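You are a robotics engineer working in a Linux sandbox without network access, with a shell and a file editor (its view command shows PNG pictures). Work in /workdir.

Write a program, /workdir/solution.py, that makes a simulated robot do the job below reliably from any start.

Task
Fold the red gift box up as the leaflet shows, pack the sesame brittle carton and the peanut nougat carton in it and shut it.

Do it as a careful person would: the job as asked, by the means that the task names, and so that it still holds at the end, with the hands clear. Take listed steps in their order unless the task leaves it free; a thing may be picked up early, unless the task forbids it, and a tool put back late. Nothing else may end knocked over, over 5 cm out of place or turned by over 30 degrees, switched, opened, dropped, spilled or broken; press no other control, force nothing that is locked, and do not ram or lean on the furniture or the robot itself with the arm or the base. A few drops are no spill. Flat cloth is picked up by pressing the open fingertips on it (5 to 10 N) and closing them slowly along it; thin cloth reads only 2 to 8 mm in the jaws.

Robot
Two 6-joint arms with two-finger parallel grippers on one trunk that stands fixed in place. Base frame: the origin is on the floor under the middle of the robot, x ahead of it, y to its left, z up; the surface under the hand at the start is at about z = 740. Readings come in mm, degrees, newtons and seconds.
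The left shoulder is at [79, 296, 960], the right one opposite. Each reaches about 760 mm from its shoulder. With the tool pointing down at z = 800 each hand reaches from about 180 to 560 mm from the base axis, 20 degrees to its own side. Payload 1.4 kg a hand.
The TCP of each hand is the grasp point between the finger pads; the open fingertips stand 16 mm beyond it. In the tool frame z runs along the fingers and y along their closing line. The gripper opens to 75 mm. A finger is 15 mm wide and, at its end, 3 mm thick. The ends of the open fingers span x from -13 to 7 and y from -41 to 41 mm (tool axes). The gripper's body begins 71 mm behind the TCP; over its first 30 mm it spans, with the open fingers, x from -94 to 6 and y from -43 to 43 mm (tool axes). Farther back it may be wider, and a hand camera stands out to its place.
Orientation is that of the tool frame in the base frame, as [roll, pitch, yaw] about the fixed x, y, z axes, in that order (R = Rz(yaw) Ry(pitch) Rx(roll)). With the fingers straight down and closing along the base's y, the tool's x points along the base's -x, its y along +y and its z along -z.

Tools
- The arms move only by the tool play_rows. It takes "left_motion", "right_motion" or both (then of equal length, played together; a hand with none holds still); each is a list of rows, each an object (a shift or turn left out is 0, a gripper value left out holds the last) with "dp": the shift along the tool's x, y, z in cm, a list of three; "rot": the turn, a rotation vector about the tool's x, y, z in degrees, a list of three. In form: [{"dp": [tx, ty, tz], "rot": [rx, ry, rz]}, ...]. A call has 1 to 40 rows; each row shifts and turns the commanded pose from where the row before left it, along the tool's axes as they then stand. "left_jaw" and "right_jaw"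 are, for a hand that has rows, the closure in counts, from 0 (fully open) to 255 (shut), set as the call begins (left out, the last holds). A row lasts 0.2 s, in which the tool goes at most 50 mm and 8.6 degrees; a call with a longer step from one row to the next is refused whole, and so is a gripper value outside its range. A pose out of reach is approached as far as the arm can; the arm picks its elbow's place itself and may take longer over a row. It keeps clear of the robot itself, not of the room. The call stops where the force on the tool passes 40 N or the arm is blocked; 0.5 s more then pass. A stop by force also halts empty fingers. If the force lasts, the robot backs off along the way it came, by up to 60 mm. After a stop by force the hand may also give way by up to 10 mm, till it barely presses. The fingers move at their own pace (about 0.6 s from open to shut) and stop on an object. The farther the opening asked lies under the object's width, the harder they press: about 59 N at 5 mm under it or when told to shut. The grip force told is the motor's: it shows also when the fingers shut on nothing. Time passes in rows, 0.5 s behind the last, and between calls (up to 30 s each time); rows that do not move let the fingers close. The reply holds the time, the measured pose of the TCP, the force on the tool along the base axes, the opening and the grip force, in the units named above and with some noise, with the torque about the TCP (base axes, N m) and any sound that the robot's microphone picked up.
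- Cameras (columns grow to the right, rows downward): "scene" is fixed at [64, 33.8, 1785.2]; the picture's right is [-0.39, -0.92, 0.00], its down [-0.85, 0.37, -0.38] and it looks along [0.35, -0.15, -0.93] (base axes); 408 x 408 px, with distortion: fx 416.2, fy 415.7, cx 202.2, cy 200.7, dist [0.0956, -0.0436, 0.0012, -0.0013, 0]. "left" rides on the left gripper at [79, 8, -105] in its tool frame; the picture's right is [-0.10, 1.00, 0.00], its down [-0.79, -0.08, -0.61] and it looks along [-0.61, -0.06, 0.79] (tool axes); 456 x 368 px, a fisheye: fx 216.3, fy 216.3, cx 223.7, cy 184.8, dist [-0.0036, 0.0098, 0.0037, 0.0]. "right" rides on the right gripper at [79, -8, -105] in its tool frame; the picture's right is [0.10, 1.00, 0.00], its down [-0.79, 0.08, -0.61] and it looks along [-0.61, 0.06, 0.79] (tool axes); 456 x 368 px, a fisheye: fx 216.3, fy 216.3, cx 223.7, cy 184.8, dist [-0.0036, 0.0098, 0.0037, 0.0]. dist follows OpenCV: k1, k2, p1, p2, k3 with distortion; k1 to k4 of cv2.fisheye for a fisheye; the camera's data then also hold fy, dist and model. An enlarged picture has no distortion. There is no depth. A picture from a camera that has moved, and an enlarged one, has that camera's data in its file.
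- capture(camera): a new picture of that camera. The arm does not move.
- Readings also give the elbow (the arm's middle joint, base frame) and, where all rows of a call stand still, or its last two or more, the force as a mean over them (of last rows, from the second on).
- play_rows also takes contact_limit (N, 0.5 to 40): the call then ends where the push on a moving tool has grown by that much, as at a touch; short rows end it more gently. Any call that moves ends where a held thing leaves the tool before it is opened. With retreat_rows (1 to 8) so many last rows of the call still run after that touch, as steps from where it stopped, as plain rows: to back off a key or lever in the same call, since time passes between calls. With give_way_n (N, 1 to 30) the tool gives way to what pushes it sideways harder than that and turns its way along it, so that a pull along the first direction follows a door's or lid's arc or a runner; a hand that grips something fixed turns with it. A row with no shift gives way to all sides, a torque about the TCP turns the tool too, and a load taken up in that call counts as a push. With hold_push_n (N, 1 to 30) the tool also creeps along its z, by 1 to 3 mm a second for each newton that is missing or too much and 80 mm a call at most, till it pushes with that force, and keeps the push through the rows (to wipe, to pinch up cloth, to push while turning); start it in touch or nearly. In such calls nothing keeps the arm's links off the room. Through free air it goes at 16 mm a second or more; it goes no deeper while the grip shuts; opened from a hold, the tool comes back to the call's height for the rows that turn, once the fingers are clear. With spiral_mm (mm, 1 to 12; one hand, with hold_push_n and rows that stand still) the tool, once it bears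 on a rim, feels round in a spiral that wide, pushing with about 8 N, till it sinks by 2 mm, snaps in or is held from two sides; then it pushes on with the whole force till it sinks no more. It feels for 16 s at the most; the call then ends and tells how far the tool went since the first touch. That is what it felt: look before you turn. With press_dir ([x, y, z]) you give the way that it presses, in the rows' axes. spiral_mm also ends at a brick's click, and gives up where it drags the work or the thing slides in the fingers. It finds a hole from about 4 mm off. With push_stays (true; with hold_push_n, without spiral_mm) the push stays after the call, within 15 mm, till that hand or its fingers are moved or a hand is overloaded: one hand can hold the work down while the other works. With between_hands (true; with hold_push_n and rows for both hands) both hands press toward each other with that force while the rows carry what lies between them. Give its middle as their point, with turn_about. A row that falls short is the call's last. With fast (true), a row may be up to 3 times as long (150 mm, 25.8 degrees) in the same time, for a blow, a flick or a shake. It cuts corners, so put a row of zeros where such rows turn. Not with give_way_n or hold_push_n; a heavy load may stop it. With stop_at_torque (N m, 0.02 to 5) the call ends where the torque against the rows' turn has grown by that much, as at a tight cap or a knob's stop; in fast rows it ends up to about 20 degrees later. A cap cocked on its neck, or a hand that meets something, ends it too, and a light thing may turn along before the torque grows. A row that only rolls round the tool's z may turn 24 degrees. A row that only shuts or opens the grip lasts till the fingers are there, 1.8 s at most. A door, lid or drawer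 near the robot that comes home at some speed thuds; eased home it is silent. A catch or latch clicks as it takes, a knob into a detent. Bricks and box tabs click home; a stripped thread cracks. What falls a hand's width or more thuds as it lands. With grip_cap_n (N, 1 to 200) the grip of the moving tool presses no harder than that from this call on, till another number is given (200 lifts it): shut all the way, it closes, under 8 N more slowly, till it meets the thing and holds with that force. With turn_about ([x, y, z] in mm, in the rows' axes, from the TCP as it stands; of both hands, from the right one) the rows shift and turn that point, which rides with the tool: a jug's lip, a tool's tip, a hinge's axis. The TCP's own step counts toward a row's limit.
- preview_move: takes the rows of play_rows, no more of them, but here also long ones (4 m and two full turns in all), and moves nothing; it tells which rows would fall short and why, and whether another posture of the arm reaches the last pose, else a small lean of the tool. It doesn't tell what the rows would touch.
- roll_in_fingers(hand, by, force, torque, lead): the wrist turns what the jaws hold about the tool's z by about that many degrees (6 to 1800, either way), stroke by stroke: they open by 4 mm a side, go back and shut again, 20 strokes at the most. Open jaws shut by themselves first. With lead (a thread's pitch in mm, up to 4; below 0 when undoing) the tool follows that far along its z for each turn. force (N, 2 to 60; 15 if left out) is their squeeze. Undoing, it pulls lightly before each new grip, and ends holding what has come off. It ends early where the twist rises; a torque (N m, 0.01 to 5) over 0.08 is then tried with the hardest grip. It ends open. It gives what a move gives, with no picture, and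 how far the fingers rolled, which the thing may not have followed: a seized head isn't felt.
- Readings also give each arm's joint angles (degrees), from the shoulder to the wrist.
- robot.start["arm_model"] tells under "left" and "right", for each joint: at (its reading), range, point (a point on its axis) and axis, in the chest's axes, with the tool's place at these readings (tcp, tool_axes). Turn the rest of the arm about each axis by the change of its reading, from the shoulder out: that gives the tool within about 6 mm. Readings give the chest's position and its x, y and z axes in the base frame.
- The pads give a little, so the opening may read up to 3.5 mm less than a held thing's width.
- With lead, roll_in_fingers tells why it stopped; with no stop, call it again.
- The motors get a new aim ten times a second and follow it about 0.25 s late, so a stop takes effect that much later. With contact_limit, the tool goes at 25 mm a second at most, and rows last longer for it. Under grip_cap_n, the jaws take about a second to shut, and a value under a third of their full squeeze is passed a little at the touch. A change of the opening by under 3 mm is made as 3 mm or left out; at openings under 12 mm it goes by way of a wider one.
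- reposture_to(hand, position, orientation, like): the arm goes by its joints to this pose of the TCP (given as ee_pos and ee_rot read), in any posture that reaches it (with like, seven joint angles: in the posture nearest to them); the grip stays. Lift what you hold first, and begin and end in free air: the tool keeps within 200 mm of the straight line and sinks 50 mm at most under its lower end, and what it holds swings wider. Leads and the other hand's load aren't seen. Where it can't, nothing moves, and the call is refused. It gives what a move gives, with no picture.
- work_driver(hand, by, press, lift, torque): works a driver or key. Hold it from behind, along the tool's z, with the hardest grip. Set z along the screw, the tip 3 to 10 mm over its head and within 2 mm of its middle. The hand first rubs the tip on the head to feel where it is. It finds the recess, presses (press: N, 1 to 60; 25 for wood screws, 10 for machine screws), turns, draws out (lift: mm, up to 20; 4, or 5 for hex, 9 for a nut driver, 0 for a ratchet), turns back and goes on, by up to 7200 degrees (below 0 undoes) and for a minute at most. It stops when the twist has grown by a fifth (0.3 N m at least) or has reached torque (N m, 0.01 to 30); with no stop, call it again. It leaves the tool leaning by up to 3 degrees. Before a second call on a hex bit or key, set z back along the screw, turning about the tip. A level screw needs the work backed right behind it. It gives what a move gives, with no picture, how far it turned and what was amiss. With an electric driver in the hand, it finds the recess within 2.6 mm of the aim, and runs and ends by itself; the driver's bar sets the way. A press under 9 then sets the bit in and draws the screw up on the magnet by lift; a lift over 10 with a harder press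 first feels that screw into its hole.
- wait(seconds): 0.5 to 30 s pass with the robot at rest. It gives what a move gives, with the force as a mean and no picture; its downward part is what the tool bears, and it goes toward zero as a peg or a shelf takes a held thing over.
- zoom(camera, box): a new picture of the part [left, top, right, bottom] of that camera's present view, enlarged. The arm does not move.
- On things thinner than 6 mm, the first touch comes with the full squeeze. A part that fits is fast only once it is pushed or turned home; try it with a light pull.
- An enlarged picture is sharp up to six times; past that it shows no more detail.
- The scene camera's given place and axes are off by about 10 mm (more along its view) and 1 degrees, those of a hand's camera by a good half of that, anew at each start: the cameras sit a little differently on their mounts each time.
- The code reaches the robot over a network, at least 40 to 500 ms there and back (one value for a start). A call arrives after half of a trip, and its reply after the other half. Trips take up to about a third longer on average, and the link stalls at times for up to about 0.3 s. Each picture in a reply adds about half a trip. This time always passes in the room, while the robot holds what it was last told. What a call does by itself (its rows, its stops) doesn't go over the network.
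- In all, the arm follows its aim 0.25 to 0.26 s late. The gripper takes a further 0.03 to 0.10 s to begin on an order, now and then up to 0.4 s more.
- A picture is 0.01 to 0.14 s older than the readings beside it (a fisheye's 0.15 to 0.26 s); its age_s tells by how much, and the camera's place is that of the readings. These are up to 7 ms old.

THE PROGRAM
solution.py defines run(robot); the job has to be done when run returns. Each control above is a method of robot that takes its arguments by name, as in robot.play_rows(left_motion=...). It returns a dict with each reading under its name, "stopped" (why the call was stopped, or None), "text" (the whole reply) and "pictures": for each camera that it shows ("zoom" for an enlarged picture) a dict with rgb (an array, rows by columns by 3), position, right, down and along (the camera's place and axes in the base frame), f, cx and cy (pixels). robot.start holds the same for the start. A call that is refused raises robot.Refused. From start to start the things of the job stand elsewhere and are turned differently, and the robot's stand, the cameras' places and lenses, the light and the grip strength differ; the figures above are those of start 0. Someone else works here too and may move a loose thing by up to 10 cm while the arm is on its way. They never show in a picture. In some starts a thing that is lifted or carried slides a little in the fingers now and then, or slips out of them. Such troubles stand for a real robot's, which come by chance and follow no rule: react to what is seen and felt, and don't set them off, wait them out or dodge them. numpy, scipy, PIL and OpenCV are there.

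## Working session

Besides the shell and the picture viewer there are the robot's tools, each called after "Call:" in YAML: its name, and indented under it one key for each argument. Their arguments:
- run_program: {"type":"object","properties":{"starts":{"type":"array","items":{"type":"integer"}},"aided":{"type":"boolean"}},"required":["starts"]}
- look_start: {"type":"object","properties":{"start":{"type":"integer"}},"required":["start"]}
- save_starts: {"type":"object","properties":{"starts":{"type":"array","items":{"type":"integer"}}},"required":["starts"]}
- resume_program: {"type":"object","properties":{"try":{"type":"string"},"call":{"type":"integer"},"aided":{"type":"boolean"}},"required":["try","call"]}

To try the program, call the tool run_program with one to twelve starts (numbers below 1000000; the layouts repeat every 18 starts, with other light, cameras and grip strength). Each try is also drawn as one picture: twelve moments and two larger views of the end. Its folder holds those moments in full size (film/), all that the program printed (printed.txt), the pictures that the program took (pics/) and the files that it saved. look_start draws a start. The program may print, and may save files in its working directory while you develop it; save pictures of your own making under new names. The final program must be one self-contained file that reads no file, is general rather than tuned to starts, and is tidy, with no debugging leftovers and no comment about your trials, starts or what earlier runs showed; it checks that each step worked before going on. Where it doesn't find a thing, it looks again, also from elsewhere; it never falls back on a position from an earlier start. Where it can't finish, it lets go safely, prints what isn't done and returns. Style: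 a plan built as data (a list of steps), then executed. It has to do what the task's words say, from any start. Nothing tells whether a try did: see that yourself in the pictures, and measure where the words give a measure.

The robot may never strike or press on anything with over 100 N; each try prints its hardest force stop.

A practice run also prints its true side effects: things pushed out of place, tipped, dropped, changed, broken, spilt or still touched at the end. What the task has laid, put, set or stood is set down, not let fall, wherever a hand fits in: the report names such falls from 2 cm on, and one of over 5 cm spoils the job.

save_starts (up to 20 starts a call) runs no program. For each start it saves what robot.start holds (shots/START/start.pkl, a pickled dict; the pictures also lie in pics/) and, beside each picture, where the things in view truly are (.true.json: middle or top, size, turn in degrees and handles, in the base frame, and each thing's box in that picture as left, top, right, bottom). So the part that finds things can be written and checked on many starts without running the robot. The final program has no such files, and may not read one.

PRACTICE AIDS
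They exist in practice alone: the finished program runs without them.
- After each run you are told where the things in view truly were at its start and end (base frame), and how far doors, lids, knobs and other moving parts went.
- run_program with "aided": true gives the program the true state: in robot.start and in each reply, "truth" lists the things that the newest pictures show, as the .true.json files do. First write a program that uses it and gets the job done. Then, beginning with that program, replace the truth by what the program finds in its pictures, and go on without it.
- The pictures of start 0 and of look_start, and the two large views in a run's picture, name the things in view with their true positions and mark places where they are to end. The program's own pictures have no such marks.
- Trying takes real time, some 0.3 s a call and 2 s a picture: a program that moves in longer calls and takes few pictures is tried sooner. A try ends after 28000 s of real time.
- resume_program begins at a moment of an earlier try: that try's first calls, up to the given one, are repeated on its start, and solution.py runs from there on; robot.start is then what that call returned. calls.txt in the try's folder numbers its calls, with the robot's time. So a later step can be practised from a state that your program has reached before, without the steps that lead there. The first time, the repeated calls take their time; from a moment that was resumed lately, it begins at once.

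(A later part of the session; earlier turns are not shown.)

```bash
cd /workdir; cat src/i_bench.py
```

```text
# ---------------------------------------------------------------- looking, carrying and shifting

HELD = TIP - [0, 0, 2]      # the point of the tool that is in the middle of a carton
HAND_ROOM = [np.array([(x, y0, 0), (x, y1, 0), (-x, y1, 0), (-x, y0, 0)])
             for x, y0, y1 in ((265, -60, 40), (175, -135, 112))] + [
             np.array([(0, 100, 0), (230, 100, 0), (230, 230, 0), (0, 230, 0)])]


def other(hand):
    return HANDS[hand == 'left']


class Bench:
    """The table with the box and the cartons on it, as the hands see and shift them."""

    def __init__(self, robot):
        self.rig = Rig(robot)
        self.belief, self.go = self.rig.belief, self.rig.go
        self.table = None
        self.cartons = {}           # name: pose and size, of those that have been found
        self.carried = None         # the hand that holds a carton and where it took it
        self.place = None           # where the step under way needs the box
        self.loose = []             # creases that the step under way may have left at any angle
        self.moved = 0.0            # how far the box was from where the last look expected it
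        self.belief.mean[Belief.BOX] = 350, 0, -90

    def angle(self, fold):
        return self.belief.angle(fold)

    def stand(self):
        """A frame at the box, as far as both hands can comfortably follow it."""
        x, y, yaw = self.belief.pose
        return vec(np.clip(x, 280, 420), np.clip(y, -70, 50), np.clip(wrap(yaw + 90), -12, 12) - 90)

    # ------------------------------------------------------------ looking

    def views(self, poses):
        """A shot from each of these poses with each hand."""
        shots = []
        for pose in poses:
            self.watch(pose=pose)
            for hand in HANDS:
                shots.append(self.rig.shot(hand))
                self.rig.learn_fingers(shots[-1])
        return shots

    def survey(self):
        """Finds the flat blank, maps the table and finds the cartons."""
        shots = self.views(SURVEY)
        self.belief.put_in_room(shots)
        self.belief.mean[Belief.BOX] = seek_box(shots, self.belief.shape, (400, -70), 160, range(0, 360, 15))
        self.belief.loosen(15)
        if np.median([self.belief.fit(shot) for shot in shots]) < 0.6:
            raise Setback('the blank was not found')
        shots += self.learn_arms()
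        self.belief.put_in_room(shots)
        self.table = Table(shots)
        for name in CARTONS:
            self.find_carton(name, shots)
            pose, size = self.cartons[name]
            self.table.free |= self.table.layer(placed(cuboid(size + [36, 36, 0]), pose))

    def learn_arms(self):
        """Shows the flat blank to each hand from several sides, which tells how its arm truly stands."""
        shots, frame = [], self.stand()
        for hand in HANDS:
            self.go({other(hand): [ASIDE]}, frame, jaws={other(hand): 75})
            for pose in CLOSE_VIEWS:
                self.go({hand: [pose]}, frame, rest=1)
                shots += self.look([hand], drift=0.2)
                self.rig.learn_fingers(shots[-1])
        self.watch()
        return shots

    def watch(self, hands=HANDS, pose=WATCH):
        self.go({hand: [pose] for hand in hands}, self.stand(), jaws=dict.fromkeys(hands, 75), rest=2, roughly=True)
        for hand in self.rig.astray.intersection(hands):
            self.rig.start_afresh(hand)

    def look(self, hands=HANDS, drift=2.0, expect=None, spread=10):
        """Learns how the box stands from new pictures; expect has the likely angles of creases just bent.

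        If the box is not about where it should be, it is sought, and a Setback tells that it has moved.
        """
        belief = self.belief
        for fold, angle in (expect or {}).items():
            if belief.free[FOLDS.index(fold)]:
                belief.assume(fold, angle, spread)
        shots = [self.rig.shot(hand) for hand in hands]
        before = belief.pose
        if match_box(belief, shots, drift) < 0.6:
            belief.put_in_room(shots)
            belief.mean[Belief.BOX] = seek_box(shots, belief.shape, before, 110, before[2] + np.arange(-45, 46, 15))
            if match_box(belief, shots, 10) < 0.6:
                belief.mean[Belief.BOX] = before
                raise Setback('the box does not look as it should')
        self.moved = np.abs(belief.pose - before).max()
        return shots

    def check_unmoved(self, hand):
        """A last look before the hand touches the box."""
        self.look([hand], drift=4)
        if self.moved > 20:
            raise Setback('the box has moved')

    def find_box(self):
        """Looks at the box anew, trusting little of what was believed, and from elsewhere if need be."""
        for pose in (WATCH, OTHER_WATCH, *SURVEY):
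            self.watch(pose=pose)
            try:
                return self.look(drift=10, expect={fold: self.angle(fold) for fold in self.loose}, spread=25)
            except Setback:
                continue
        raise Setback('the box was not found')

    def find_carton(self, name, shots=()):
        """Finds a carton in these shots, or else in new ones from above."""
        self.cartons.pop(name, None)
        for poses in ((), SURVEY, (ASIDE, OTHER_WATCH)):
            shots = self.views(poses) if poses else shots
            self.belief.put_in_room(shots)
            found = seek_carton(shots, name, self.table)
            if found:
                self.cartons[name] = found
                return
        raise Setback(f'the {name} carton was not found')

    def in_box(self, name):
        if name not in self.cartons or self.angle('left inner') < 80:
            return False
        x, y, _ = self.belief.to_box(vec(self.cartons[name][0][:2], TABLE))
        return abs(x) < 35 and abs(y) < 42

    # ------------------------------------------------------------ letting go

    def withdraw(self):
        """Sets down what is carried, lets go of the card and takes both hands up."""
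        rig = self.rig
        if self.carried and rig.opening(self.carried[0]) > 10:
            hand, taken = self.carried
            self.attempt(rig.move, {hand: [shifted(taken, z=90), shifted(taken, z=12)]})
            self.attempt(rig.move, {hand: [taken]}, speed=20)
        self.carried = None
        low = {hand: rig.present(hand) for hand in HANDS if rig.present(hand)[2] < TABLE + 145}
        if low:
            self.attempt(rig.move, {hand: [backed_off(w, 0)] for hand, w in low.items()}, rest=3, grip_cap_n=200,
                         jaws={hand: min(75, rig.opening(hand) + 20) for hand in low})
        for hand, waypoint in low.items():
            away = backed_off(waypoint, 50)
            self.attempt(rig.move, {hand: [away]}, speed=50)
            self.attempt(rig.move, {hand: [shifted(rig.present(hand), z=max(0, TABLE + 160 - rig.present(hand)[2]))]})

    @staticmethod
    def attempt(move, *arguments, **options):
        """Makes a move that may well fall short."""
        try:
            move(*arguments, roughly=True, **options)
        except Setback as setback:
            print('while letting go:', setback)

    # ------------------------------------------------------------ the cartons

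    def grasp(self, hand, pose, height, lean):
        """The waypoint, in the room, of a hand that has a carton by its long sides, leaning toward its camera."""
        easiest = self.rig.natural(hand, pose) + (-10 if hand == 'left' else 10)
        heading = easiest + wrap(pose[2] - easiest, 180)
        return aim(vec(pose[:2], TABLE + height), heading, lean * vec(cos(heading), sin(heading)), point=HELD)

    def way_to_take(self, name):
        """A hand that reaches the carton, and how far it has to lean."""
        pose = self.cartons[name][0]
        for hand in HANDS if pose[1] > -60 else HANDS[::-1]:
            for lean in (14, 26, 2, 36, -10, -22):
                if self.rig.reaches(hand, [self.grasp(hand, pose, height, lean) for height in (9, 50, 110)]):
                    return hand, lean
        raise Setback(f'the {name} carton is out of reach')

    def take(self, name):
        """Comes down on a carton, looking as it goes, and lifts it a little; returns the hand and its lean."""
        rig, height = self.rig, 110
        hand, lean = self.way_to_take(name)
        self.go({other(hand): [ASIDE]}, self.stand())
        self.go({hand: [shifted(ASIDE, x=-30, z=-40)]}, self.stand())
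        for _ in range(5):
            before = self.cartons.pop(name)[0]
            rig.move({hand: [self.grasp(hand, before, height, lean)]}, jaws={hand: 62}, rest=2, grip_cap_n=20)
            shots = [rig.shot(hand)]
            self.belief.put_in_room(shots)
            found = seek_carton(shots, name, self.table)
            if not found:
                raise Setback(f'the {name} carton is not where it was')
            pose, size = self.cartons[name] = found
            near = np.linalg.norm(pose[:2] - before[:2]) < 12 and abs(wrap(pose[2] - before[2], 180)) < 10
            if near and height < 110:
                break
            height = 50 if near else 110
        else:
            raise Setback(f'the {name} carton does not lie still')
        taken = self.grasp(hand, pose, 9, lean)
        rig.move({hand: [shifted(taken, z=28)]})
        rig.move({hand: [taken]}, speed=40, rest=1)
        del self.cartons[name]
        rig.jaws({hand: 0}, grip_cap_n=20)
        if not size[1] - 6 < rig.opening(hand) < size[1] + 3:
            raise Setback(f'the fingers missed the {name} carton')
        self.carried = hand, taken
        self.carry(name, size, [shifted(taken, z=32)])
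        return hand, lean, size

    def carry(self, name, size, path, **options):
        hand = self.carried[0]
        self.rig.move({hand: path}, **options)
        if self.rig.opening(hand) < size[1] - 6:
            raise Setback(f'the {name} carton has slipped out')

    def set_down(self, name, size, down, away):
        """Lowers the carried carton to a waypoint, lets go, leaves by a path and sees where it lies."""
        hand = self.carried[0]
        self.carry(name, size, [shifted(down, z=8)], speed=60)
        self.carry(name, size, [pushing(down, (0, 0, 0.5))], speed=20, rest=1)
        self.carried = None
        self.rig.move({hand: [down]}, jaws={hand: size[1] + 8}, rest=3)
        self.rig.move({hand: away}, speed=80, rest=1)
        self.rig.jaws({hand: 75})
        self.find_carton(name, [self.rig.shot(hand)])

    def in_the_way(self, name, needed):
        pose, size = self.cartons[name]
        return not self.in_box(name) and (self.table.layer(placed(cuboid(size), pose)) & needed).any()

    def parking_place(self, name, needed, wanted):
        """A free place for a carton, off the cells that are needed and, if there is one, off those wanted too."""
        table = self.table
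        hand, lean = self.way_to_take(name)
        things = 1 - table.free | table.layer([points for key, (pose, size) in self.cartons.items() if key != name
                                               for points in placed(cuboid(size), pose)])
        cells = np.argwhere(table.free)
        places = table.CORNER + table.CELL * cells[(cells % 2 == 0).all(1)]
        poses = np.vstack([np.c_[places, np.full(len(places), yaw)] for yaw in (0, 30, 60, 90, 120, 150)])
        outline = np.array([(x, y) for x in np.linspace(-56, 56, 9) for y in (-20, 0, 20)])
        along = np.c_[cos(poses[:, 2]), sin(poses[:, 2])]
        points = poses[:, None, :2] + outline[:, :1] * along[:, None] + outline[:, 1:] * along[:, None, ::-1] * [-1, 1]
        margin = table.read(table.clearance(things), points) - 8 - 14 * (np.abs(outline[:, 0]) < 30)
        distance = np.linalg.norm(poses[:, :2] - self.cartons[name][0][:2], axis=1)
        for taken in (needed | wanted, needed):
            room = np.minimum(margin, table.read(table.clearance(taken), points) - 8).min(1)
            merit = np.minimum(room, 12) - distance / 40
            for i in sorted(np.flatnonzero(room >= 0), key=lambda i: -merit[i])[:300]:
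                if self.rig.reaches(hand, [self.grasp(hand, poses[i], height, lean) for height in (9, 50, 110)]):
                    return poses[i]
        raise Setback(f'there is no room for the {name} carton')

    def clear(self, needed, wanted):
        """Puts aside each carton that lies on the cells that are needed."""
        for name in CARTONS:
            if name not in self.cartons:
                self.find_carton(name)
            if self.in_the_way(name, needed):
                pose = self.parking_place(name, needed, wanted)
                hand, lean, size = self.take(name)
                down = self.grasp(hand, pose, 9, lean)
                self.carry(name, size, [shifted(down, z=32)])
                self.set_down(name, size, down, [shifted(down, z=100)])
                self.go({hand: [shifted(ASIDE, x=-30, z=-40)]}, self.stand())
                self.watch()

    # ------------------------------------------------------------ the box's place

    def work_place(self):
        """The pose at which the hands get at the box best for the step under way, as far as the table has room."""
        outline = np.vstack(placed(self.belief.shape.rings(), vec(0, 0, self.place.yaw)))
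        farthest = self.table.back - outline[:, 0].max() - 12
        return vec(max(self.table.front + self.place.inset, min(self.place.x, farthest)), 0, self.place.yaw)

    def route(self):
        """Poses by which the box gets to the work place: to its depth and square first, then sideways."""
        pose, goal = self.belief.pose, self.work_place()
        swing = wrap(goal[2] - pose[2])
        strokes = int(np.ceil(abs(swing) / 45)) * (abs(swing) > 12)
        turns = [vec(goal[0], pose[1], pose[2] + swing * k / strokes) for k in range(1, strokes + 1)]
        return [pose] + turns + [vec(goal[:2], pose[2] + swing)]

    def in_place(self):
        off = self.belief.pose - self.work_place()
        return abs(off[0]) < self.place.slack and abs(off[1]) < 1.5 * self.place.slack and abs(wrap(off[2])) < self.place.slack / 3

    def work_room(self, pose):
        """The cells that the box and the hands need for the folding, with the box at this pose."""
        lid_flat = self.angle('back') < 45
        return self.table.layer(placed(self.belief.shape.rings() + HAND_ROOM[:2 + lid_flat], pose))

    def arrange(self):
        """Brings the box to the work place and clears the room round it."""
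        for _ in range(8):
            if self.in_place():
                room = self.work_room(self.belief.pose)
                return self.clear(room, room)
            route, rings = self.route(), self.belief.shape.rings()
            poses = [pose for a, b in zip(route, route[1:]) for pose in np.linspace(a, b, 12)]
            swept = self.table.layer([points for pose in poses for points in placed(rings, pose)])
            self.clear(cv2.dilate(swept, np.ones((3, 3))), self.work_room(route[-1]))
            self.look(drift=4)
            if self.moved < 10:
                (self.drag if self.angle('left outer') + self.angle('right outer') < 15 else self.pull)(route[1])
                self.belief.mean[Belief.BOX] = route[1]
                self.watch()
                self.look(drift=10)
        raise Setback('the box did not come to its place')

    def drag(self, goal, press=3.5):
        """Slides the blank to a pose under the fingertips of both hands."""
        rig, start = self.rig, self.belief.pose
        swing, flat = goal[2] - start[2], self.angle('back') < 15
        shares = np.linspace(0, 1, int(abs(swing) / 8) + 3)
        touch, slide = {}, {}
        for hand, side in zip(HANDS, (1, -1)):
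            spot = turn(UP, -swing / 2) @ vec(0, 92 * side, 0) if flat else turn(UP, start[2]) @ vec(-178 * side, -15, 0)
            track = [vec((start + t * (goal - start))[:2], TABLE + 0.6) + turn(UP, swing * t) @ spot for t in shares]
            touch[hand] = []
            for at in track:
                stretch = np.linalg.norm((at - rig.arms[hand].points[0])[:2])
                heading, lean = 180 - 80 * side, (-np.interp(stretch, [400, 660], [0, 30]), 28 * side)
                touch[hand].append(aim(at, heading, lean, point=lowest(heading, lean)))
            ways = np.diff(track, axis=0)
            ways /= np.maximum(np.linalg.norm(ways, axis=1, keepdims=True), 3)
            slide[hand] = [pushing(w, 0.55 * (press + 1) * way - press * UP) for w, way in zip(touch[hand][1:], ways)]
        rig.move({hand: [shifted(touch[hand][0], z=100), shifted(touch[hand][0], z=45)] for hand in HANDS}, rest=2,
                 jaws=dict.fromkeys(HANDS, 0), grip_cap_n=200)
        self.look(drift=4)
        if self.moved > 12:
            raise Setback('the box has moved')
        rig.move({hand: [shifted(touch[hand][0], z=9)] for hand in HANDS}, speed=80)
        rig.move({hand: [touch[hand][0], pushing(touch[hand][0], -press * UP)] for hand in HANDS}, speed=20)
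        rig.move({hand: slide[hand] + [pushing(touch[hand][-1], -press * UP)] for hand in HANDS}, speed=50)
        rig.move({hand: [shifted(touch[hand][-1], z=z) for z in (10, 100)] for hand in HANDS})

    def pinch(self, poses, cap=200, **options):
        """Shuts the fingers of each hand at its waypoint and feels that they have card between them."""
        self.go({hand: [pose] for hand, pose in poses.items()}, jaws=dict.fromkeys(poses, 0), rest=5, grip_cap_n=cap, **options)
        for hand in poses:
            if not 0.5 < self.rig.opening(hand) < 5:
                raise Setback(f'the {hand} fingers missed the card')

    def pinch_front_wall(self, hand):
        """Takes the front wall between the fingers, which also sets it upright."""
        y = -53.5 - 40 * cos(self.angle('front'))
        self.go({hand: [wall_pinch(y, 100)]}, jaws={hand: 40})
        self.go({hand: [wall_pinch(y)]}, speed=80)
        self.pinch({hand: wall_pinch()}, speed=25)

    def free_front_wall(self, hand):
        self.go({hand: [wall_pinch()]}, jaws={hand: 40}, rest=2)
        self.go({hand: [wall_pinch(z=105)]})
        self.watch([hand])

    def pull(self, goal):
        """Moves the half-folded box to a pose by its front wall."""
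        hand = 'right' if self.belief.pose[1] < 40 else 'left'
        self.pinch_front_wall(hand)
        self.go({hand: [pushing(wall_pinch(z=39), 0.3 * UP)]}, goal, speed=40)
        self.belief.mean[Belief.BOX] = goal
        self.free_front_wall(hand)
```

```bash
cd /workdir; cat src/j_job.py src/y_plan.py src/z_run.py
```

```text
# ---------------------------------------------------------------- folding and packing

def springs_back_to(angle):
    """Where a crease comes to rest that was bent this far."""
    return 0.6 * (angle - 13)


class Job(Bench):
    """The steps of the leaflet. Each begins and ends with both hands watching the box."""

    def __init__(self, robot):
        super().__init__(robot)
        self.arms_known = False
        self.locked = set()         # sides whose tabs have clicked home

    def calibrate(self):
        self.learn_arms()
        self.arms_known = True

    def pin(self, hand, pose, force):
        """Presses the flat card to the table with this force."""
        self.go({hand: [backed_off(pose, 70), backed_off(pose, 9)]}, jaws={hand: 75})
        self.go({hand: [pose, pushing(pose, force)]}, speed=20)

    def unpin(self, hand, pose):
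        self.go({hand: [pose, backed_off(pose, 80)]}, speed=100)

    def bend(self, hand, pose, angles, force, most):
        """Pushes a crease through these angles, as hard as it takes to keep up; returns the angle reached."""
        for angle in angles:
            waypoint, way = pose(angle), (pose(angle + 1) - pose(angle - 1))[:3] / 2
            for _ in range(3):
                self.go({hand: [pushing(waypoint, force * unit(way))]}, speed=50)
                lag = (waypoint[:3] - self.rig.felt(hand, waypoint[9:])) @ unit(way)
                force = np.clip(force + np.clip(0.12 * lag, -1, 1.2), 0, most)
                if lag < 5:
                    break
        return angle - lag / np.linalg.norm(way)

    def prise(self, hand, fold, crease, edge, heading, lean, top, press, grip):
        """Squeezes a flat panel between its crease and its free edge, and tips it up to the angle top."""
        rig, crease, edge = self.rig, vec(crease, 0), vec(edge, 0)
        out, width = unit(edge - crease), np.linalg.norm(edge - crease)
        finger, wide = crease - 9 * out, width + 13

        def pose(*arguments, **options):
            return spanning(finger, out, heading, lean, *arguments, **options)

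        self.go({other(hand): [ASIDE]}, self.stand())
        self.go({hand: [shifted(pose(wide), z=50)]}, jaws={hand: wide}, rest=1, grip_cap_n=200)
        self.check_unmoved(hand)
        start, tilt = max(0, self.angle(fold)), 0
        self.go({hand: [shifted(pose(wide), z=8)]}, speed=60)
        finger = finger - rig.off(hand, pose(wide))
        self.go({hand: [pose(wide, share=0.5), pose(wide, 0, press, 0.6)]}, speed=22)
        self.go({hand: [pose(wide, 0, press, 0.6)]}, jaws={hand: 0}, grip_cap_n=grip, rest=7)
        span = rig.opening(hand)
        finger = finger + rig.off(hand, pose(span))
        for number, ahead in enumerate(np.linspace(0, top - start, int((top - start) / 15) + 2)[1:]):
            if rig.opening(hand) < min(span, width * cos(start)) - 8:
                break
            span, tilt = rig.opening(hand), ahead
            self.go({hand: [pose(span, tilt, press)]}, jaws={hand: 1 - number % 2}, grip_cap_n=grip, speed=40)
        self.go({hand: [pose(75, tilt, press / 2)]}, jaws={hand: 75}, grip_cap_n=200, rest=2)
        self.go({hand: [pose(75, tilt), backed_off(pose(75, tilt), 25), shifted(pose(75), z=90)]})
        return {fold: springs_back_to(start + tilt)}

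    def lift_front_wall(self):
        return self.prise('right', 'front', (-24, -53.5), (-24, -111.8), 0, 12, 52, 18, 10)

    def lift_wing(self):
        self.go({'right': [BESIDE_LID]})
        expected = self.prise('right', 'right wing', (70, 174), (119.7, 174), -90, 34, 38, 14, 7)
        self.go({'right': [BESIDE_LID]})
        return expected

    def pinch_flat_wing(self):
        """Slips a finger under the wing of the flat lid, turns the wing up and takes it."""
        axes = tool(*lid_lift(0, 0, 45)[3:6])

        def lower_finger(at, back=0.0, force=(0, 0, 0)):
            return aim_axes(at, axes, force, vec(1, -12, 15.5 - back))

        self.pin('left', ON_LID, (0, 0, -12))
        self.go({'right': [BESIDE_LID, lower_finger((130, 166, 40))]}, jaws={'right': 24}, rest=1)
        self.check_unmoved('right')
        self.go({'right': [lower_finger((126, 166, 9))]}, speed=60)
        self.go({'right': [lower_finger((125, 166, 2.5), 0, (0, 0, -1)), lower_finger((112, 166, 2.5), 0, (-3, 0, -1))]}, speed=20)
        path = [lower_finger(folded(wing=wing).place('right wing', (119.7, 166, 0)), back)
                for wing, back in ((20, 7), (30, 9), (40, 12), (46, 16))]
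        deep = aim_axes(folded(wing=46).place('right wing', (98, 166, 0)), axes, point=vec(0, -12, 8))
        self.go({'right': path + [deep]}, speed=40)
        self.pinch({'right': lid_lift(0, 0, 45)}, cap=5, speed=20)
        self.unpin('left', ON_LID)
        self.pin('left', ON_SIDE_WALL, (0, 0, -15))

    def raise_back_wall(self):
        """Lifts the lid by its wing and so bends the back wall well past upright, for it springs back."""
        if self.angle('back') < 10:
            self.pinch_flat_wing()
        else:
            self.pin('left', ON_SIDE_WALL, (0, 0, -15))
            self.check_unmoved('right')
            pose = lid_lift(self.angle('back'), self.angle('lid'), self.angle('right wing'))
            self.go({'right': [backed_off(pose, 50), pose]}, jaws={'right': 30}, speed=80)
            self.pinch({'right': pose}, cap=5)
        self.go({'right': [lid_lift(back, lid, wing, 1) for back, lid, wing in
                           ((15, 5, 45), (30, 9, 45), (45, 11, 45), (60, 13, 45), (75, 15, 42))
                           if back > min(self.angle('back'), 70)]}, speed=40)
        self.pinch({'right': lid_lift(75, 15, 42, 1)})
        reached = self.bend('right', lid_push, (85, 97, 109, 121, 132, 143, 153, 161), 3.5, 12)
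        self.rig.call('wait', seconds=25)
        self.go({'right': [lid_lift(125, -33, 18), lid_lift(105, -24, 20), lid_lift(92, -18, 22)]}, speed=40)
        self.rig.jaws({'right': 30})
        self.go({'right': [backed_off(lid_lift(92, -18, 22), 55)]})
        self.unpin('left', ON_SIDE_WALL)
        ears = min(0, 1.4 * (143 - reached))
        return {'back': springs_back_to(reached) + 3, 'lid': -20, 'right wing': 23, 'left back ear': ears, 'right back ear': ears}

    def raise_front_wall(self):
        self.pin('left', ON_SIDE_WALL, (0, 0, -15))
        self.check_unmoved('right')
        self.go({'right': [aim(at, 0, (10, -25)) for at in ((60, -122, 100), (30, -121, 40), (30, -119, 9))]}, jaws={'right': 0})
        self.go({'right': [aim((30, -107, 9), 0, (10, -25))] + [front_push(a) for a in range(35, 111, 15)]}, speed=50)
        reached = self.bend('right', front_push, (125, 138, 148), 3.2, 9)
        self.rig.call('wait', seconds=25)
        self.go({'right': [backed_off(front_push(a), 0) for a in (120, 100, 75)] + [aim((40, -80, 110), 0, (10, -25))]}, speed=80)
        self.unpin('left', ON_SIDE_WALL)
        return {'front': springs_back_to(reached) + 10}

    def fold_ear(self, hand, wall):
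        def push(angle):
            return ear_push(wall, angle)

        way = 1 if wall == 'front' else -1
        self.pin(other(hand), ON_SIDE_WALL, (0, 0, -15))
        self.check_unmoved(hand)
        first = -5 if wall == 'front' else -25
        behind, after = backed_off(shifted(push(first), y=-20 * way), 0), backed_off(push(72), 0)
        over, clear = ((30, 0, 55), (35, 0, 55)) if wall == 'front' else ((50, -5, 45), (50, -25, 50))
        self.go({hand: [shifted(behind, *over), behind]}, jaws={hand: 0})
        self.go({hand: [push(angle) for angle in np.linspace(first, 112, 7)]}, speed=50)
        reached = self.bend(hand, push, (131, 149, 164), 1.2, 3)
        self.go({hand: [backed_off(push(angle), 0) for angle in (140, 112, 92)] + [after, shifted(after, *clear)]}, speed=70)
        self.unpin(other(hand), ON_SIDE_WALL)
        return {f'{hand} {wall} ear': springs_back_to(reached) - 4, wall: self.angle(wall) - 7}

    def raise_side_wall(self, side):
        """One hand tips the box by its front wall, so that the other gets under the side wall."""
        def low(x, z):
            return aim((x, -18, z), -90, (47, -18))

        holder = other(side)
        self.pinch_front_wall(holder)
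        self.look([side], drift=4, expect={'front': 90})
        self.go({side: [low(225, 70), low(212, 14)], holder: [wall_pinch(tilt=7)]}, jaws={side: 0}, rest=1)
        self.go({side: [low(182, 14)]}, speed=60)
        self.go({side: [side_push(25, 3, 0.3)], holder: [wall_pinch()]}, speed=40)
        self.go({side: [side_push(a, a / 9, 0.6) for a in (40, 55, 70, 80, 92)] + [side_push(90, 35, 1)]}, speed=60, rest=10)
        path = [side_push(a, 10, 0) for a in (80, 60, 40)]
        self.go({side: path + [shifted(path[-1], 35, 0, 25), aim((200, -50, 170), -30, (15, -10))]}, speed=80)
        self.free_front_wall(holder)
        return {side + ' outer': 47, side + ' top': 4, side + ' inner': 4, 'front': 82}

    def straighten_back_wall(self, hand):
        """Pulls the back wall upright by its ear, which else stands too high for the side wall to go over it."""
        back, ear = self.angle('back'), self.angle(hand + ' back ear')
        taken, pulled = ear_pinch(back, ear), ear_pinch(91, 96, (0, -0.3, -1))
        self.go({hand: [shifted(taken, 0, -25, 50), taken]}, jaws={hand: 26})
        self.pinch({hand: taken}, cap=20)
        self.go({hand: [ear_pinch(back, 96), pulled]}, speed=30, rest=1, may_slide=True)
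        self.rig.jaws({hand: 26})
        self.go({hand: [shifted(backed_off(pulled, 0), 0, -25, 50)]})
        self.watch([hand])
        self.look([hand], expect={'back': 88, hand + ' outer': self.angle(hand + ' outer')})

    def press_tabs_home(self, side, grip):
        """Holds the doubled side wall lightly and draws the fingers down it, till its tabs click."""
        rig, clicks = self.rig, self.rig.clicks
        for closure in range(3):
            self.go({side: [side_squeeze(force=1)]}, jaws={side: closure}, grip_cap_n=200, speed=30, rest=4, may_slide=True)
            if rig.opening(side) < 6.7 and rig.reading[side + '_grip_force'] > 30:
                break
        height = rig.felt(side)[2]
        for force in (2, *grip + vec(4, 8, 11, 14, 17, 20)):
            if rig.clicks == clicks and rig.felt(side)[2] > 8:
                self.go({side: [side_squeeze(z=height, force=force)]}, jaws={side: 0}, grip_cap_n=grip, speed=30, rest=3, may_slide=True)
        if rig.clicks > clicks:
            self.locked.add(side)
            self.belief.fix({f'{side} {part}': 89.5 for part in ('outer', 'top', 'inner', 'front ear', 'back ear')})
            self.belief.fix({'front': 89.5, 'back': 88.5})
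        here = side_squeeze(z=rig.felt(side)[2])
        self.go({side: [here]}, may_slide=True)
        self.go({side: [here]}, jaws={side: 24 if side in self.locked else 16}, rest=4, grip_cap_n=200)

    def roll_over(self, side):
        """Rolls the inner wall over into the box, which leaves the fingers astride both walls."""
        outer = self.angle(side + ' outer')
        inner = outer + self.angle(side + ' top') + self.angle(side + ' inner')
        if inner > 245:
            return self.go({side: [shifted(side_squeeze(72, 95), y=-20), side_squeeze(72)]}, jaws={side: 36}, speed=80)
        start = shifted(side_roll(inner - 4, outer - 4), x=14)
        self.go({side: [shifted(start, 15, 0, 60), start]}, jaws={side: 50})
        self.go({side: [side_roll(a, min(90, a - inner + outer - 2), 0.8)
                        for a in np.linspace(inner + 2, max(120, inner + 45), 4)]}, speed=60, rest=1)
        self.bend(side, side_roll, [a for a in (140, 160, 180, 200, 218) if a > min(inner + 45, 210)], 1.2, 5)
        self.go({side: [side_squeeze(68, 26, 2), side_squeeze(68, force=3)]}, jaws={side: 26}, speed=40, may_slide=True)

    def lock_side_wall(self, side):
        """One hand holds the front wall upright while the other doubles the side wall over the ears."""
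        holder = other(side)
        self.pinch_front_wall(holder)
        self.look([side], drift=4, expect={'front': 90})
        if self.angle('back') < 85 and self.angle(side + ' inner') < 30:
            self.straighten_back_wall(side)
        self.roll_over(side)
        for grip in (7, 10, 13):
            self.press_tabs_home(side, grip)
            if side in self.locked:
                break
            self.go({side: [side_squeeze(force=-3)]}, speed=30, may_slide=True)
        self.go({side: [shifted(side_squeeze(z=95), y=-20)]}, jaws={side: 24 if side in self.locked else 40}, may_slide=True)
        self.free_front_wall(holder)
        if side not in self.locked:
            raise Setback('the tabs did not click')

    def stands_locked(self, side):
        return side in self.locked

    def pack(self, name):
        """Lays a carton in the box: the first along the back wall, the second before it."""
        if name not in self.cartons:
            self.find_carton(name)
        first = not any(self.in_box(key) for key in CARTONS)
        y, tilt = (26, -17) if first else (-23, 8)
        hand, lean, size = self.take(name)

        def over(x, y, z, tilt=0.0):
            waypoint = aim_axes((x, y, z), turn((1, 0, 0), -tilt) @ tool(0, lean, 0), point=HELD)
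            return in_room(hand, waypoint, self.belief.pose)

        beside = vec(over(215, -10, 45)[:3], self.carried[1][3:])
        self.carry(name, size, [beside, over(205, -25, 92)], rest=1)
        self.check_unmoved(other(hand))
        self.carry(name, size, [over(0, 0, 92), over(0, 0.8 * y, 72, tilt), over(0, y, 45, tilt)], speed=90)
        self.set_down(name, size, over(0, y, CARD + 1 + 9 * cos(tilt) + 20 * abs(sin(tilt)), tilt),
                      [over(0, 0.8 * y, 45, tilt), over(0, 0.4 * y, 70, tilt / 2), over(0, -5, 105)])

    def fold_wings(self):
        """Each hand bends its wing past square, in turn, while the other steadies the lid."""
        def both(right, left, **options):
            self.go({'right': right, 'left': left}, **options)

        def at(wing, lid=-12):
            return wing_pinch(lid, wing, 1)

        taken = {hand: wing_pinch(self.angle('lid'), self.angle(hand + ' wing')) for hand in HANDS}
        self.go({hand: [backed_off(pose, 50), pose] for hand, pose in taken.items()}, jaws=dict.fromkeys(HANDS, 30), speed=80, rest=1)
        self.pinch(taken)
        both([at(25, -20), at(45)], [at(25, -20), at(45)], speed=70)
        both([at(45)], [at(wing) for wing in (65, 85, 108)], speed=70, rest=25)
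        both([at(wing) for wing in (45, 45, 65, 85, 108)], [at(80), at(55)], speed=70, rest=25)
        both([at(80, -3), at(55, -3)], [at(55, -3)], speed=70)
        last = wing_pinch(-3, 55)
        both([last], [last], jaws=dict.fromkeys(HANDS, 30), rest=3)
        both([backed_off(last, 50)], [backed_off(last, 50)])
        return {'left wing': 55, 'right wing': 55, 'lid': -17}

    def fold_tuck(self):
        taken = tuck_pinch(self.angle('lid'), self.angle('tuck'))
        self.go({'right': [shifted(taken, 80, -30, 0), shifted(taken, x=42), taken]}, jaws={'right': 30}, speed=100, rest=1)
        self.pinch({'right': taken})
        self.go({'right': [tuck_pinch(*key) for key in ((-10, 30), (-18, 60, 1), (-30, 90, 2), (-42, 112, 2))
                           if key[1] > self.angle('tuck')]}, speed=60)
        self.rig.call('wait', seconds=20)
        last = tuck_pinch(-4, 62)
        self.go({'right': [tuck_pinch(-25, 85), last]}, speed=60)
        self.go({'right': [last]}, jaws={'right': 30}, rest=3)
        self.go({'right': [shifted(last, x=45), shifted(last, 110, -30, 0)]})
        return {'tuck': 64, 'lid': -15, 'right wing': 50}

    def enter_wings(self):
        """Both hands press the wings in and lower the lid till the wings are between the side walls."""
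        def both(path, **options):
            self.go(dict.fromkeys(HANDS, path), **options)

        lid = min(self.angle('lid'), 20)
        both([lid_corner(lid, 75, 8, 25), lid_corner(lid, 42, 8), lid_corner(lid, 30, 4)], jaws=dict.fromkeys(HANDS, 50), speed=80, rest=1)
        path = [lid_corner(lid + 3, 18, 1, force=(-0.3, -0.5, -0.5))]
        path += [lid_corner(angle, out, force=(-0.7, -0.5, -0.5)) for angle, out in ((lid + 8, 8), (0, 0), (15, 0), (30, 0)) if angle > lid + 4]
        both(path + [lid_corner(angle, up=4, force=(-0.6, -0.6, -1)) for angle in (45, 58)], speed=50, rest=1)
        both([lid_corner(58, 12, up=4, force=(0, 0, -0.7))], speed=40, rest=20)
        both([lid_corner(58, 12, 10, 4), lid_corner(58, 20, 25, 4), lid_corner(58, 100, 25, 4)], speed=50)
        return {'lid': 35, 'left wing': 87, 'right wing': 87, 'tuck': self.angle('tuck')}

    def shut_lid(self):
        """Squeezes the tuck under, leads it in behind the front wall and presses the lid down."""
        def grip(lid, tuck, force=0.0):
            self.go({'right': [ridge_grip(lid, tuck, force=force)]}, jaws={'right': ridge_span(tuck)}, speed=40, rest=1)

        lid, tuck = self.angle('lid'), self.angle('tuck')
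        self.go({'left': [ASIDE]})
        path = [ridge_grip(angle, tuck, -4) for angle in (lid - 14, lid, (lid + 54) / 2, 54)]
        self.go({'right': [shifted(path[0], 90, 0, 10), path[0]]}, jaws={'right': ridge_span(tuck)}, speed=100, grip_cap_n=200)
        self.go({'right': path[1:]}, speed=50, rest=1)
        for angle in (80, 95, 106, 116, 126):
            grip(54, angle, np.interp(angle, [80, 126], [0, 1.5]))
        grip(62, 126, 1.5)
        grip(69, 120, 1.5)
        opening = ridge_span(120) + 8
        self.rig.jaws({'right': opening})
        self.go({'right': [lid_press(69, opening, 1)]}, speed=40)
        self.go({'right': [lid_press(80, opening, 2), lid_press(90, opening, 3)]}, speed=30, rest=5)
        self.go({'right': [shifted(lid_press(90, opening), z=50)]})
        return {'lid': 88, 'tuck': 90}


# ---------------------------------------------------------------- the plan

Step = namedtuple('Step', 'name action place creases check')
Place = namedtuple('Place', 'x yaw inset slack')    # inset: the least distance from the table's front edge
ASKEW = Place(370, -128, 100, 12)                   # the front wall's end is clear of the robot's body
FAR = Place(390, -90, 62, 14)
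NEAR = Place(352, -90, 62, 13)
ABOUT_NEAR = NEAR._replace(slack=24)
TRIES = 4


def bent(*limits):
    """A check that each of these creases, given with its least angle, is bent at least so far."""
    return lambda job: all(job.angle(fold) >= least for fold, least in limits)


def make_plan():
    """The steps in their order: what each is called, what it does, the creases it moves and its check."""
    plan = [Step('find the blank and the cartons', Job.survey, None, [], lambda job: len(job.cartons) == len(CARTONS)),
            Step('learn how the arms stand', Job.calibrate, ASKEW, [], lambda job: job.arms_known),
            Step('lift the front wall', Job.lift_front_wall, ASKEW, ['front'], bent(('front', 21))),
            Step('lift a wing', Job.lift_wing, ASKEW, ['right wing'], bent(('right wing', 7))),
            Step('raise the back wall', Job.raise_back_wall, FAR, ['back', 'lid', 'right wing'], bent(('back', 83))),
            Step('raise the front wall', Job.raise_front_wall, FAR, ['front'], bent(('front', 78)))]
    plan += [Step(f'fold the {side} {wall} ear in', partial(Job.fold_ear, hand=side, wall=wall), NEAR,
                  [f'{side} {wall} ear', wall], bent((f'{side} {wall} ear', 72)))
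             for side in ('right', 'left') for wall in ('back', 'front')]
    plan += [Step(f'raise the {side} side wall', partial(Job.raise_side_wall, side=side), ABOUT_NEAR,
                  [side + ' outer', 'front'], bent((side + ' outer', 30))) for side in ('right', 'left')]
    plan += [Step(f'roll the {side} inner wall in', partial(Job.lock_side_wall, side=side), ABOUT_NEAR,
                  [side + ' outer', side + ' top', side + ' inner'], partial(Job.stands_locked, side=side))
             for side in ('left', 'right')]
    plan += [Step(f'pack the {name} carton', partial(Job.pack, name=name), ABOUT_NEAR, [], partial(Job.in_box, name=name))
             for name in CARTONS]
    lid = ['lid', 'tuck', 'left wing', 'right wing']
    plan += [Step('fold the wings', Job.fold_wings, NEAR, lid, bent(('left wing', 42), ('right wing', 42))),
             Step('fold the tuck', Job.fold_tuck, NEAR, lid, bent(('tuck', 50))),
             Step('lead the wings into the box', Job.enter_wings, NEAR, lid,
                  bent(('lid', 22), ('left wing', 75), ('right wing', 75))),
             Step('shut the lid', Job.shut_lid, ABOUT_NEAR, lid, bent(('lid', 84)))]
    return plan


def carry_out(job, step):
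    """Does a step till its check is met; returns whether it is."""
    job.place, job.loose, sure = step.place, step.creases, True
    for tries_left in range(TRIES, -1, -1):
        try:
            if job.table and not sure:
                job.find_box()
            sure = False
            if step.check(job) or not tries_left:
                break
            if step.place:
                job.arrange()
            expected = step.action(job)
            job.watch()
            job.look(drift=4, expect=expected)
            sure = True
        except Setback as setback:
            print(f'{step.name}: {setback}')
            job.withdraw()
    return step.check(job)


def run(robot):
    job, plan = Job(robot), make_plan()
    for number, step in enumerate(plan):
        if not carry_out(job, step):
            job.withdraw()
            print('Not done:', '; '.join(step.name for step in plan[number:]))
            return
    print('The box is folded, packed and shut.')
```

```bash
cd /workdir; cat build.py; ls dev; ls runs | tail -20; for s in 0 1 2 3 5 7 8 10 13; do if [ -d runs/072_start$s ]; then echo "== $s"; cat runs/072_start$s/printed.txt | cut -c1-200 | head -30; fi; done
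```

```text
import sys,glob,base64,zlib,pickle,argparse
a=argparse.ArgumentParser();a.add_argument('mode');a.add_argument('--ck',default='');a.add_argument('--until',type=int,default=99);a.add_argument('--peek',default='');a.add_argument('--extra');a=a.parse_args()
s=''.join(open(f).read() for f in sorted(glob.glob('/workdir/src/[a-y]_*.py')))
if a.mode=='final': s+=open('/workdir/src/z_run.py').read()
else:
    cks=[]
    for c in filter(None,a.ck.split(',')):
        r,k=c.split(':');k,*u=k.split('-');f=glob.glob('/workdir/runs/%s/ck_%02d.pkl'%(r,int(k)))[0];ck=open(f,'rb').read();d=pickle.loads(ck);print('resume',f.split('/')[-2],'call',d['calls'])
        R=d['rig']['reading'];cks.append((list(map(float,list(R['left_joint angles'])+list(R['right_joint angles']))),int(u[0]) if u else a.until,base64.b64encode(zlib.compress(ck))))
    s+='UNTIL=%d;PEEK=%r\nSTATES=%r\n'%(a.until,[p for p in a.peek.split(',') if p],cks)
    s+=open('/workdir/dev/harness.py').read()
    for e in filter(None,(a.extra or '').split(',')): s+=open('/workdir/dev/%s.py'%e).read()
compile(s,'solution.py','exec');open('/workdir/solution.py','w').write(s)
armfit.py
armfit2.py
armfit3.py
armfit4.py
bound.pkl
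chk.py
clear.py
col.py
dev.py
dry.py
dry2.sh
e1.py
e2.py
e3.py
e4.py
e5.py
e6.py
e7.py
e8.py
e9.py
f1.py
f2.py
f3.py
f4.py
f5.py
f6.py
fitbody.py
fitbody2.py
fitbody3.py
g1.py
g2.py
g3.py
g4.py
g5.py
g6.py
g7.py
g8.py
h1.py
h2.py
h3.py
h4.py
h5.py
harness.py
i1.py
i2.py
i3.py
i4.py
i5.py
i6.py
j1.py
j2.py
j3.py
j4.py
jo.py
k1.py
k2.py
k3.py
k4.py
kin.py
lib0.py
lib1.py
ot.py
pl.py
plan.py
prev.py
probe.py
runs.sh
s1.py
s2.py
s3.py
s4.py
t_find.py
t_find2.py
topv.py
vis.py
vt.py
064_start0
064_start1
064_start14
065_start0
066_start14
067_start14
068_start14
069_start0
069_start1
069_start14
070_start0
071_start0
072_start1
072_start10
072_start13
072_start2
072_start3
072_start5
072_start7
072_start8
== 1
FAILED step 4 t=788 real=727 again 2 | again 3 | again 3 | again 3 | raise the back wall: a move fell short (out of reach) | raise the back wall: a move fell short (out of reach) | raise the back wall
== 2
FAILED step 1 t=191 real=238 learn how the arms stand: there is no room for the peanut nougat carton | learn how the arms stand: there is no room for the peanut nougat carton | learn how the arms stan
== 3
OK step 19 t=1214 real=1404 again 2 | again 2 | again 3
== 5
FAILED step 19 t=1307 real=1525 again 2 | again 3 | raise the back wall: a move fell short (stopped in row 5 (left hand): the force on the tool passed its limit a | raise the back wall: the left hand 
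== 7
FAILED step 4 t=733 real=716 again 2 | again 3 | raise the back wall: the box does not look as it should | again 4 | raise the back wall: the box does not look as it should | again 4 | raise the back 
== 8
FAILED step 1 t=210 real=200 learn how the arms stand: a move fell short (out of reach) | learn how the arms stand: a move fell short (out of reach) | learn how the arms stand: a move fell short (out 
== 10
FAILED step 4 t=597 real=577 again 2 | again 2 | again 2 | again 3 | raise the back wall: a move fell short (out of reach) | raise the back wall: a move fell short (out of reach) | raise the back wall
== 13
OK step 19 t=1455 real=1558 again 2 | again 3 | again 3 | again 3 | again 5 | roll the left inner wall in: the right fingers missed the card | again 12
```

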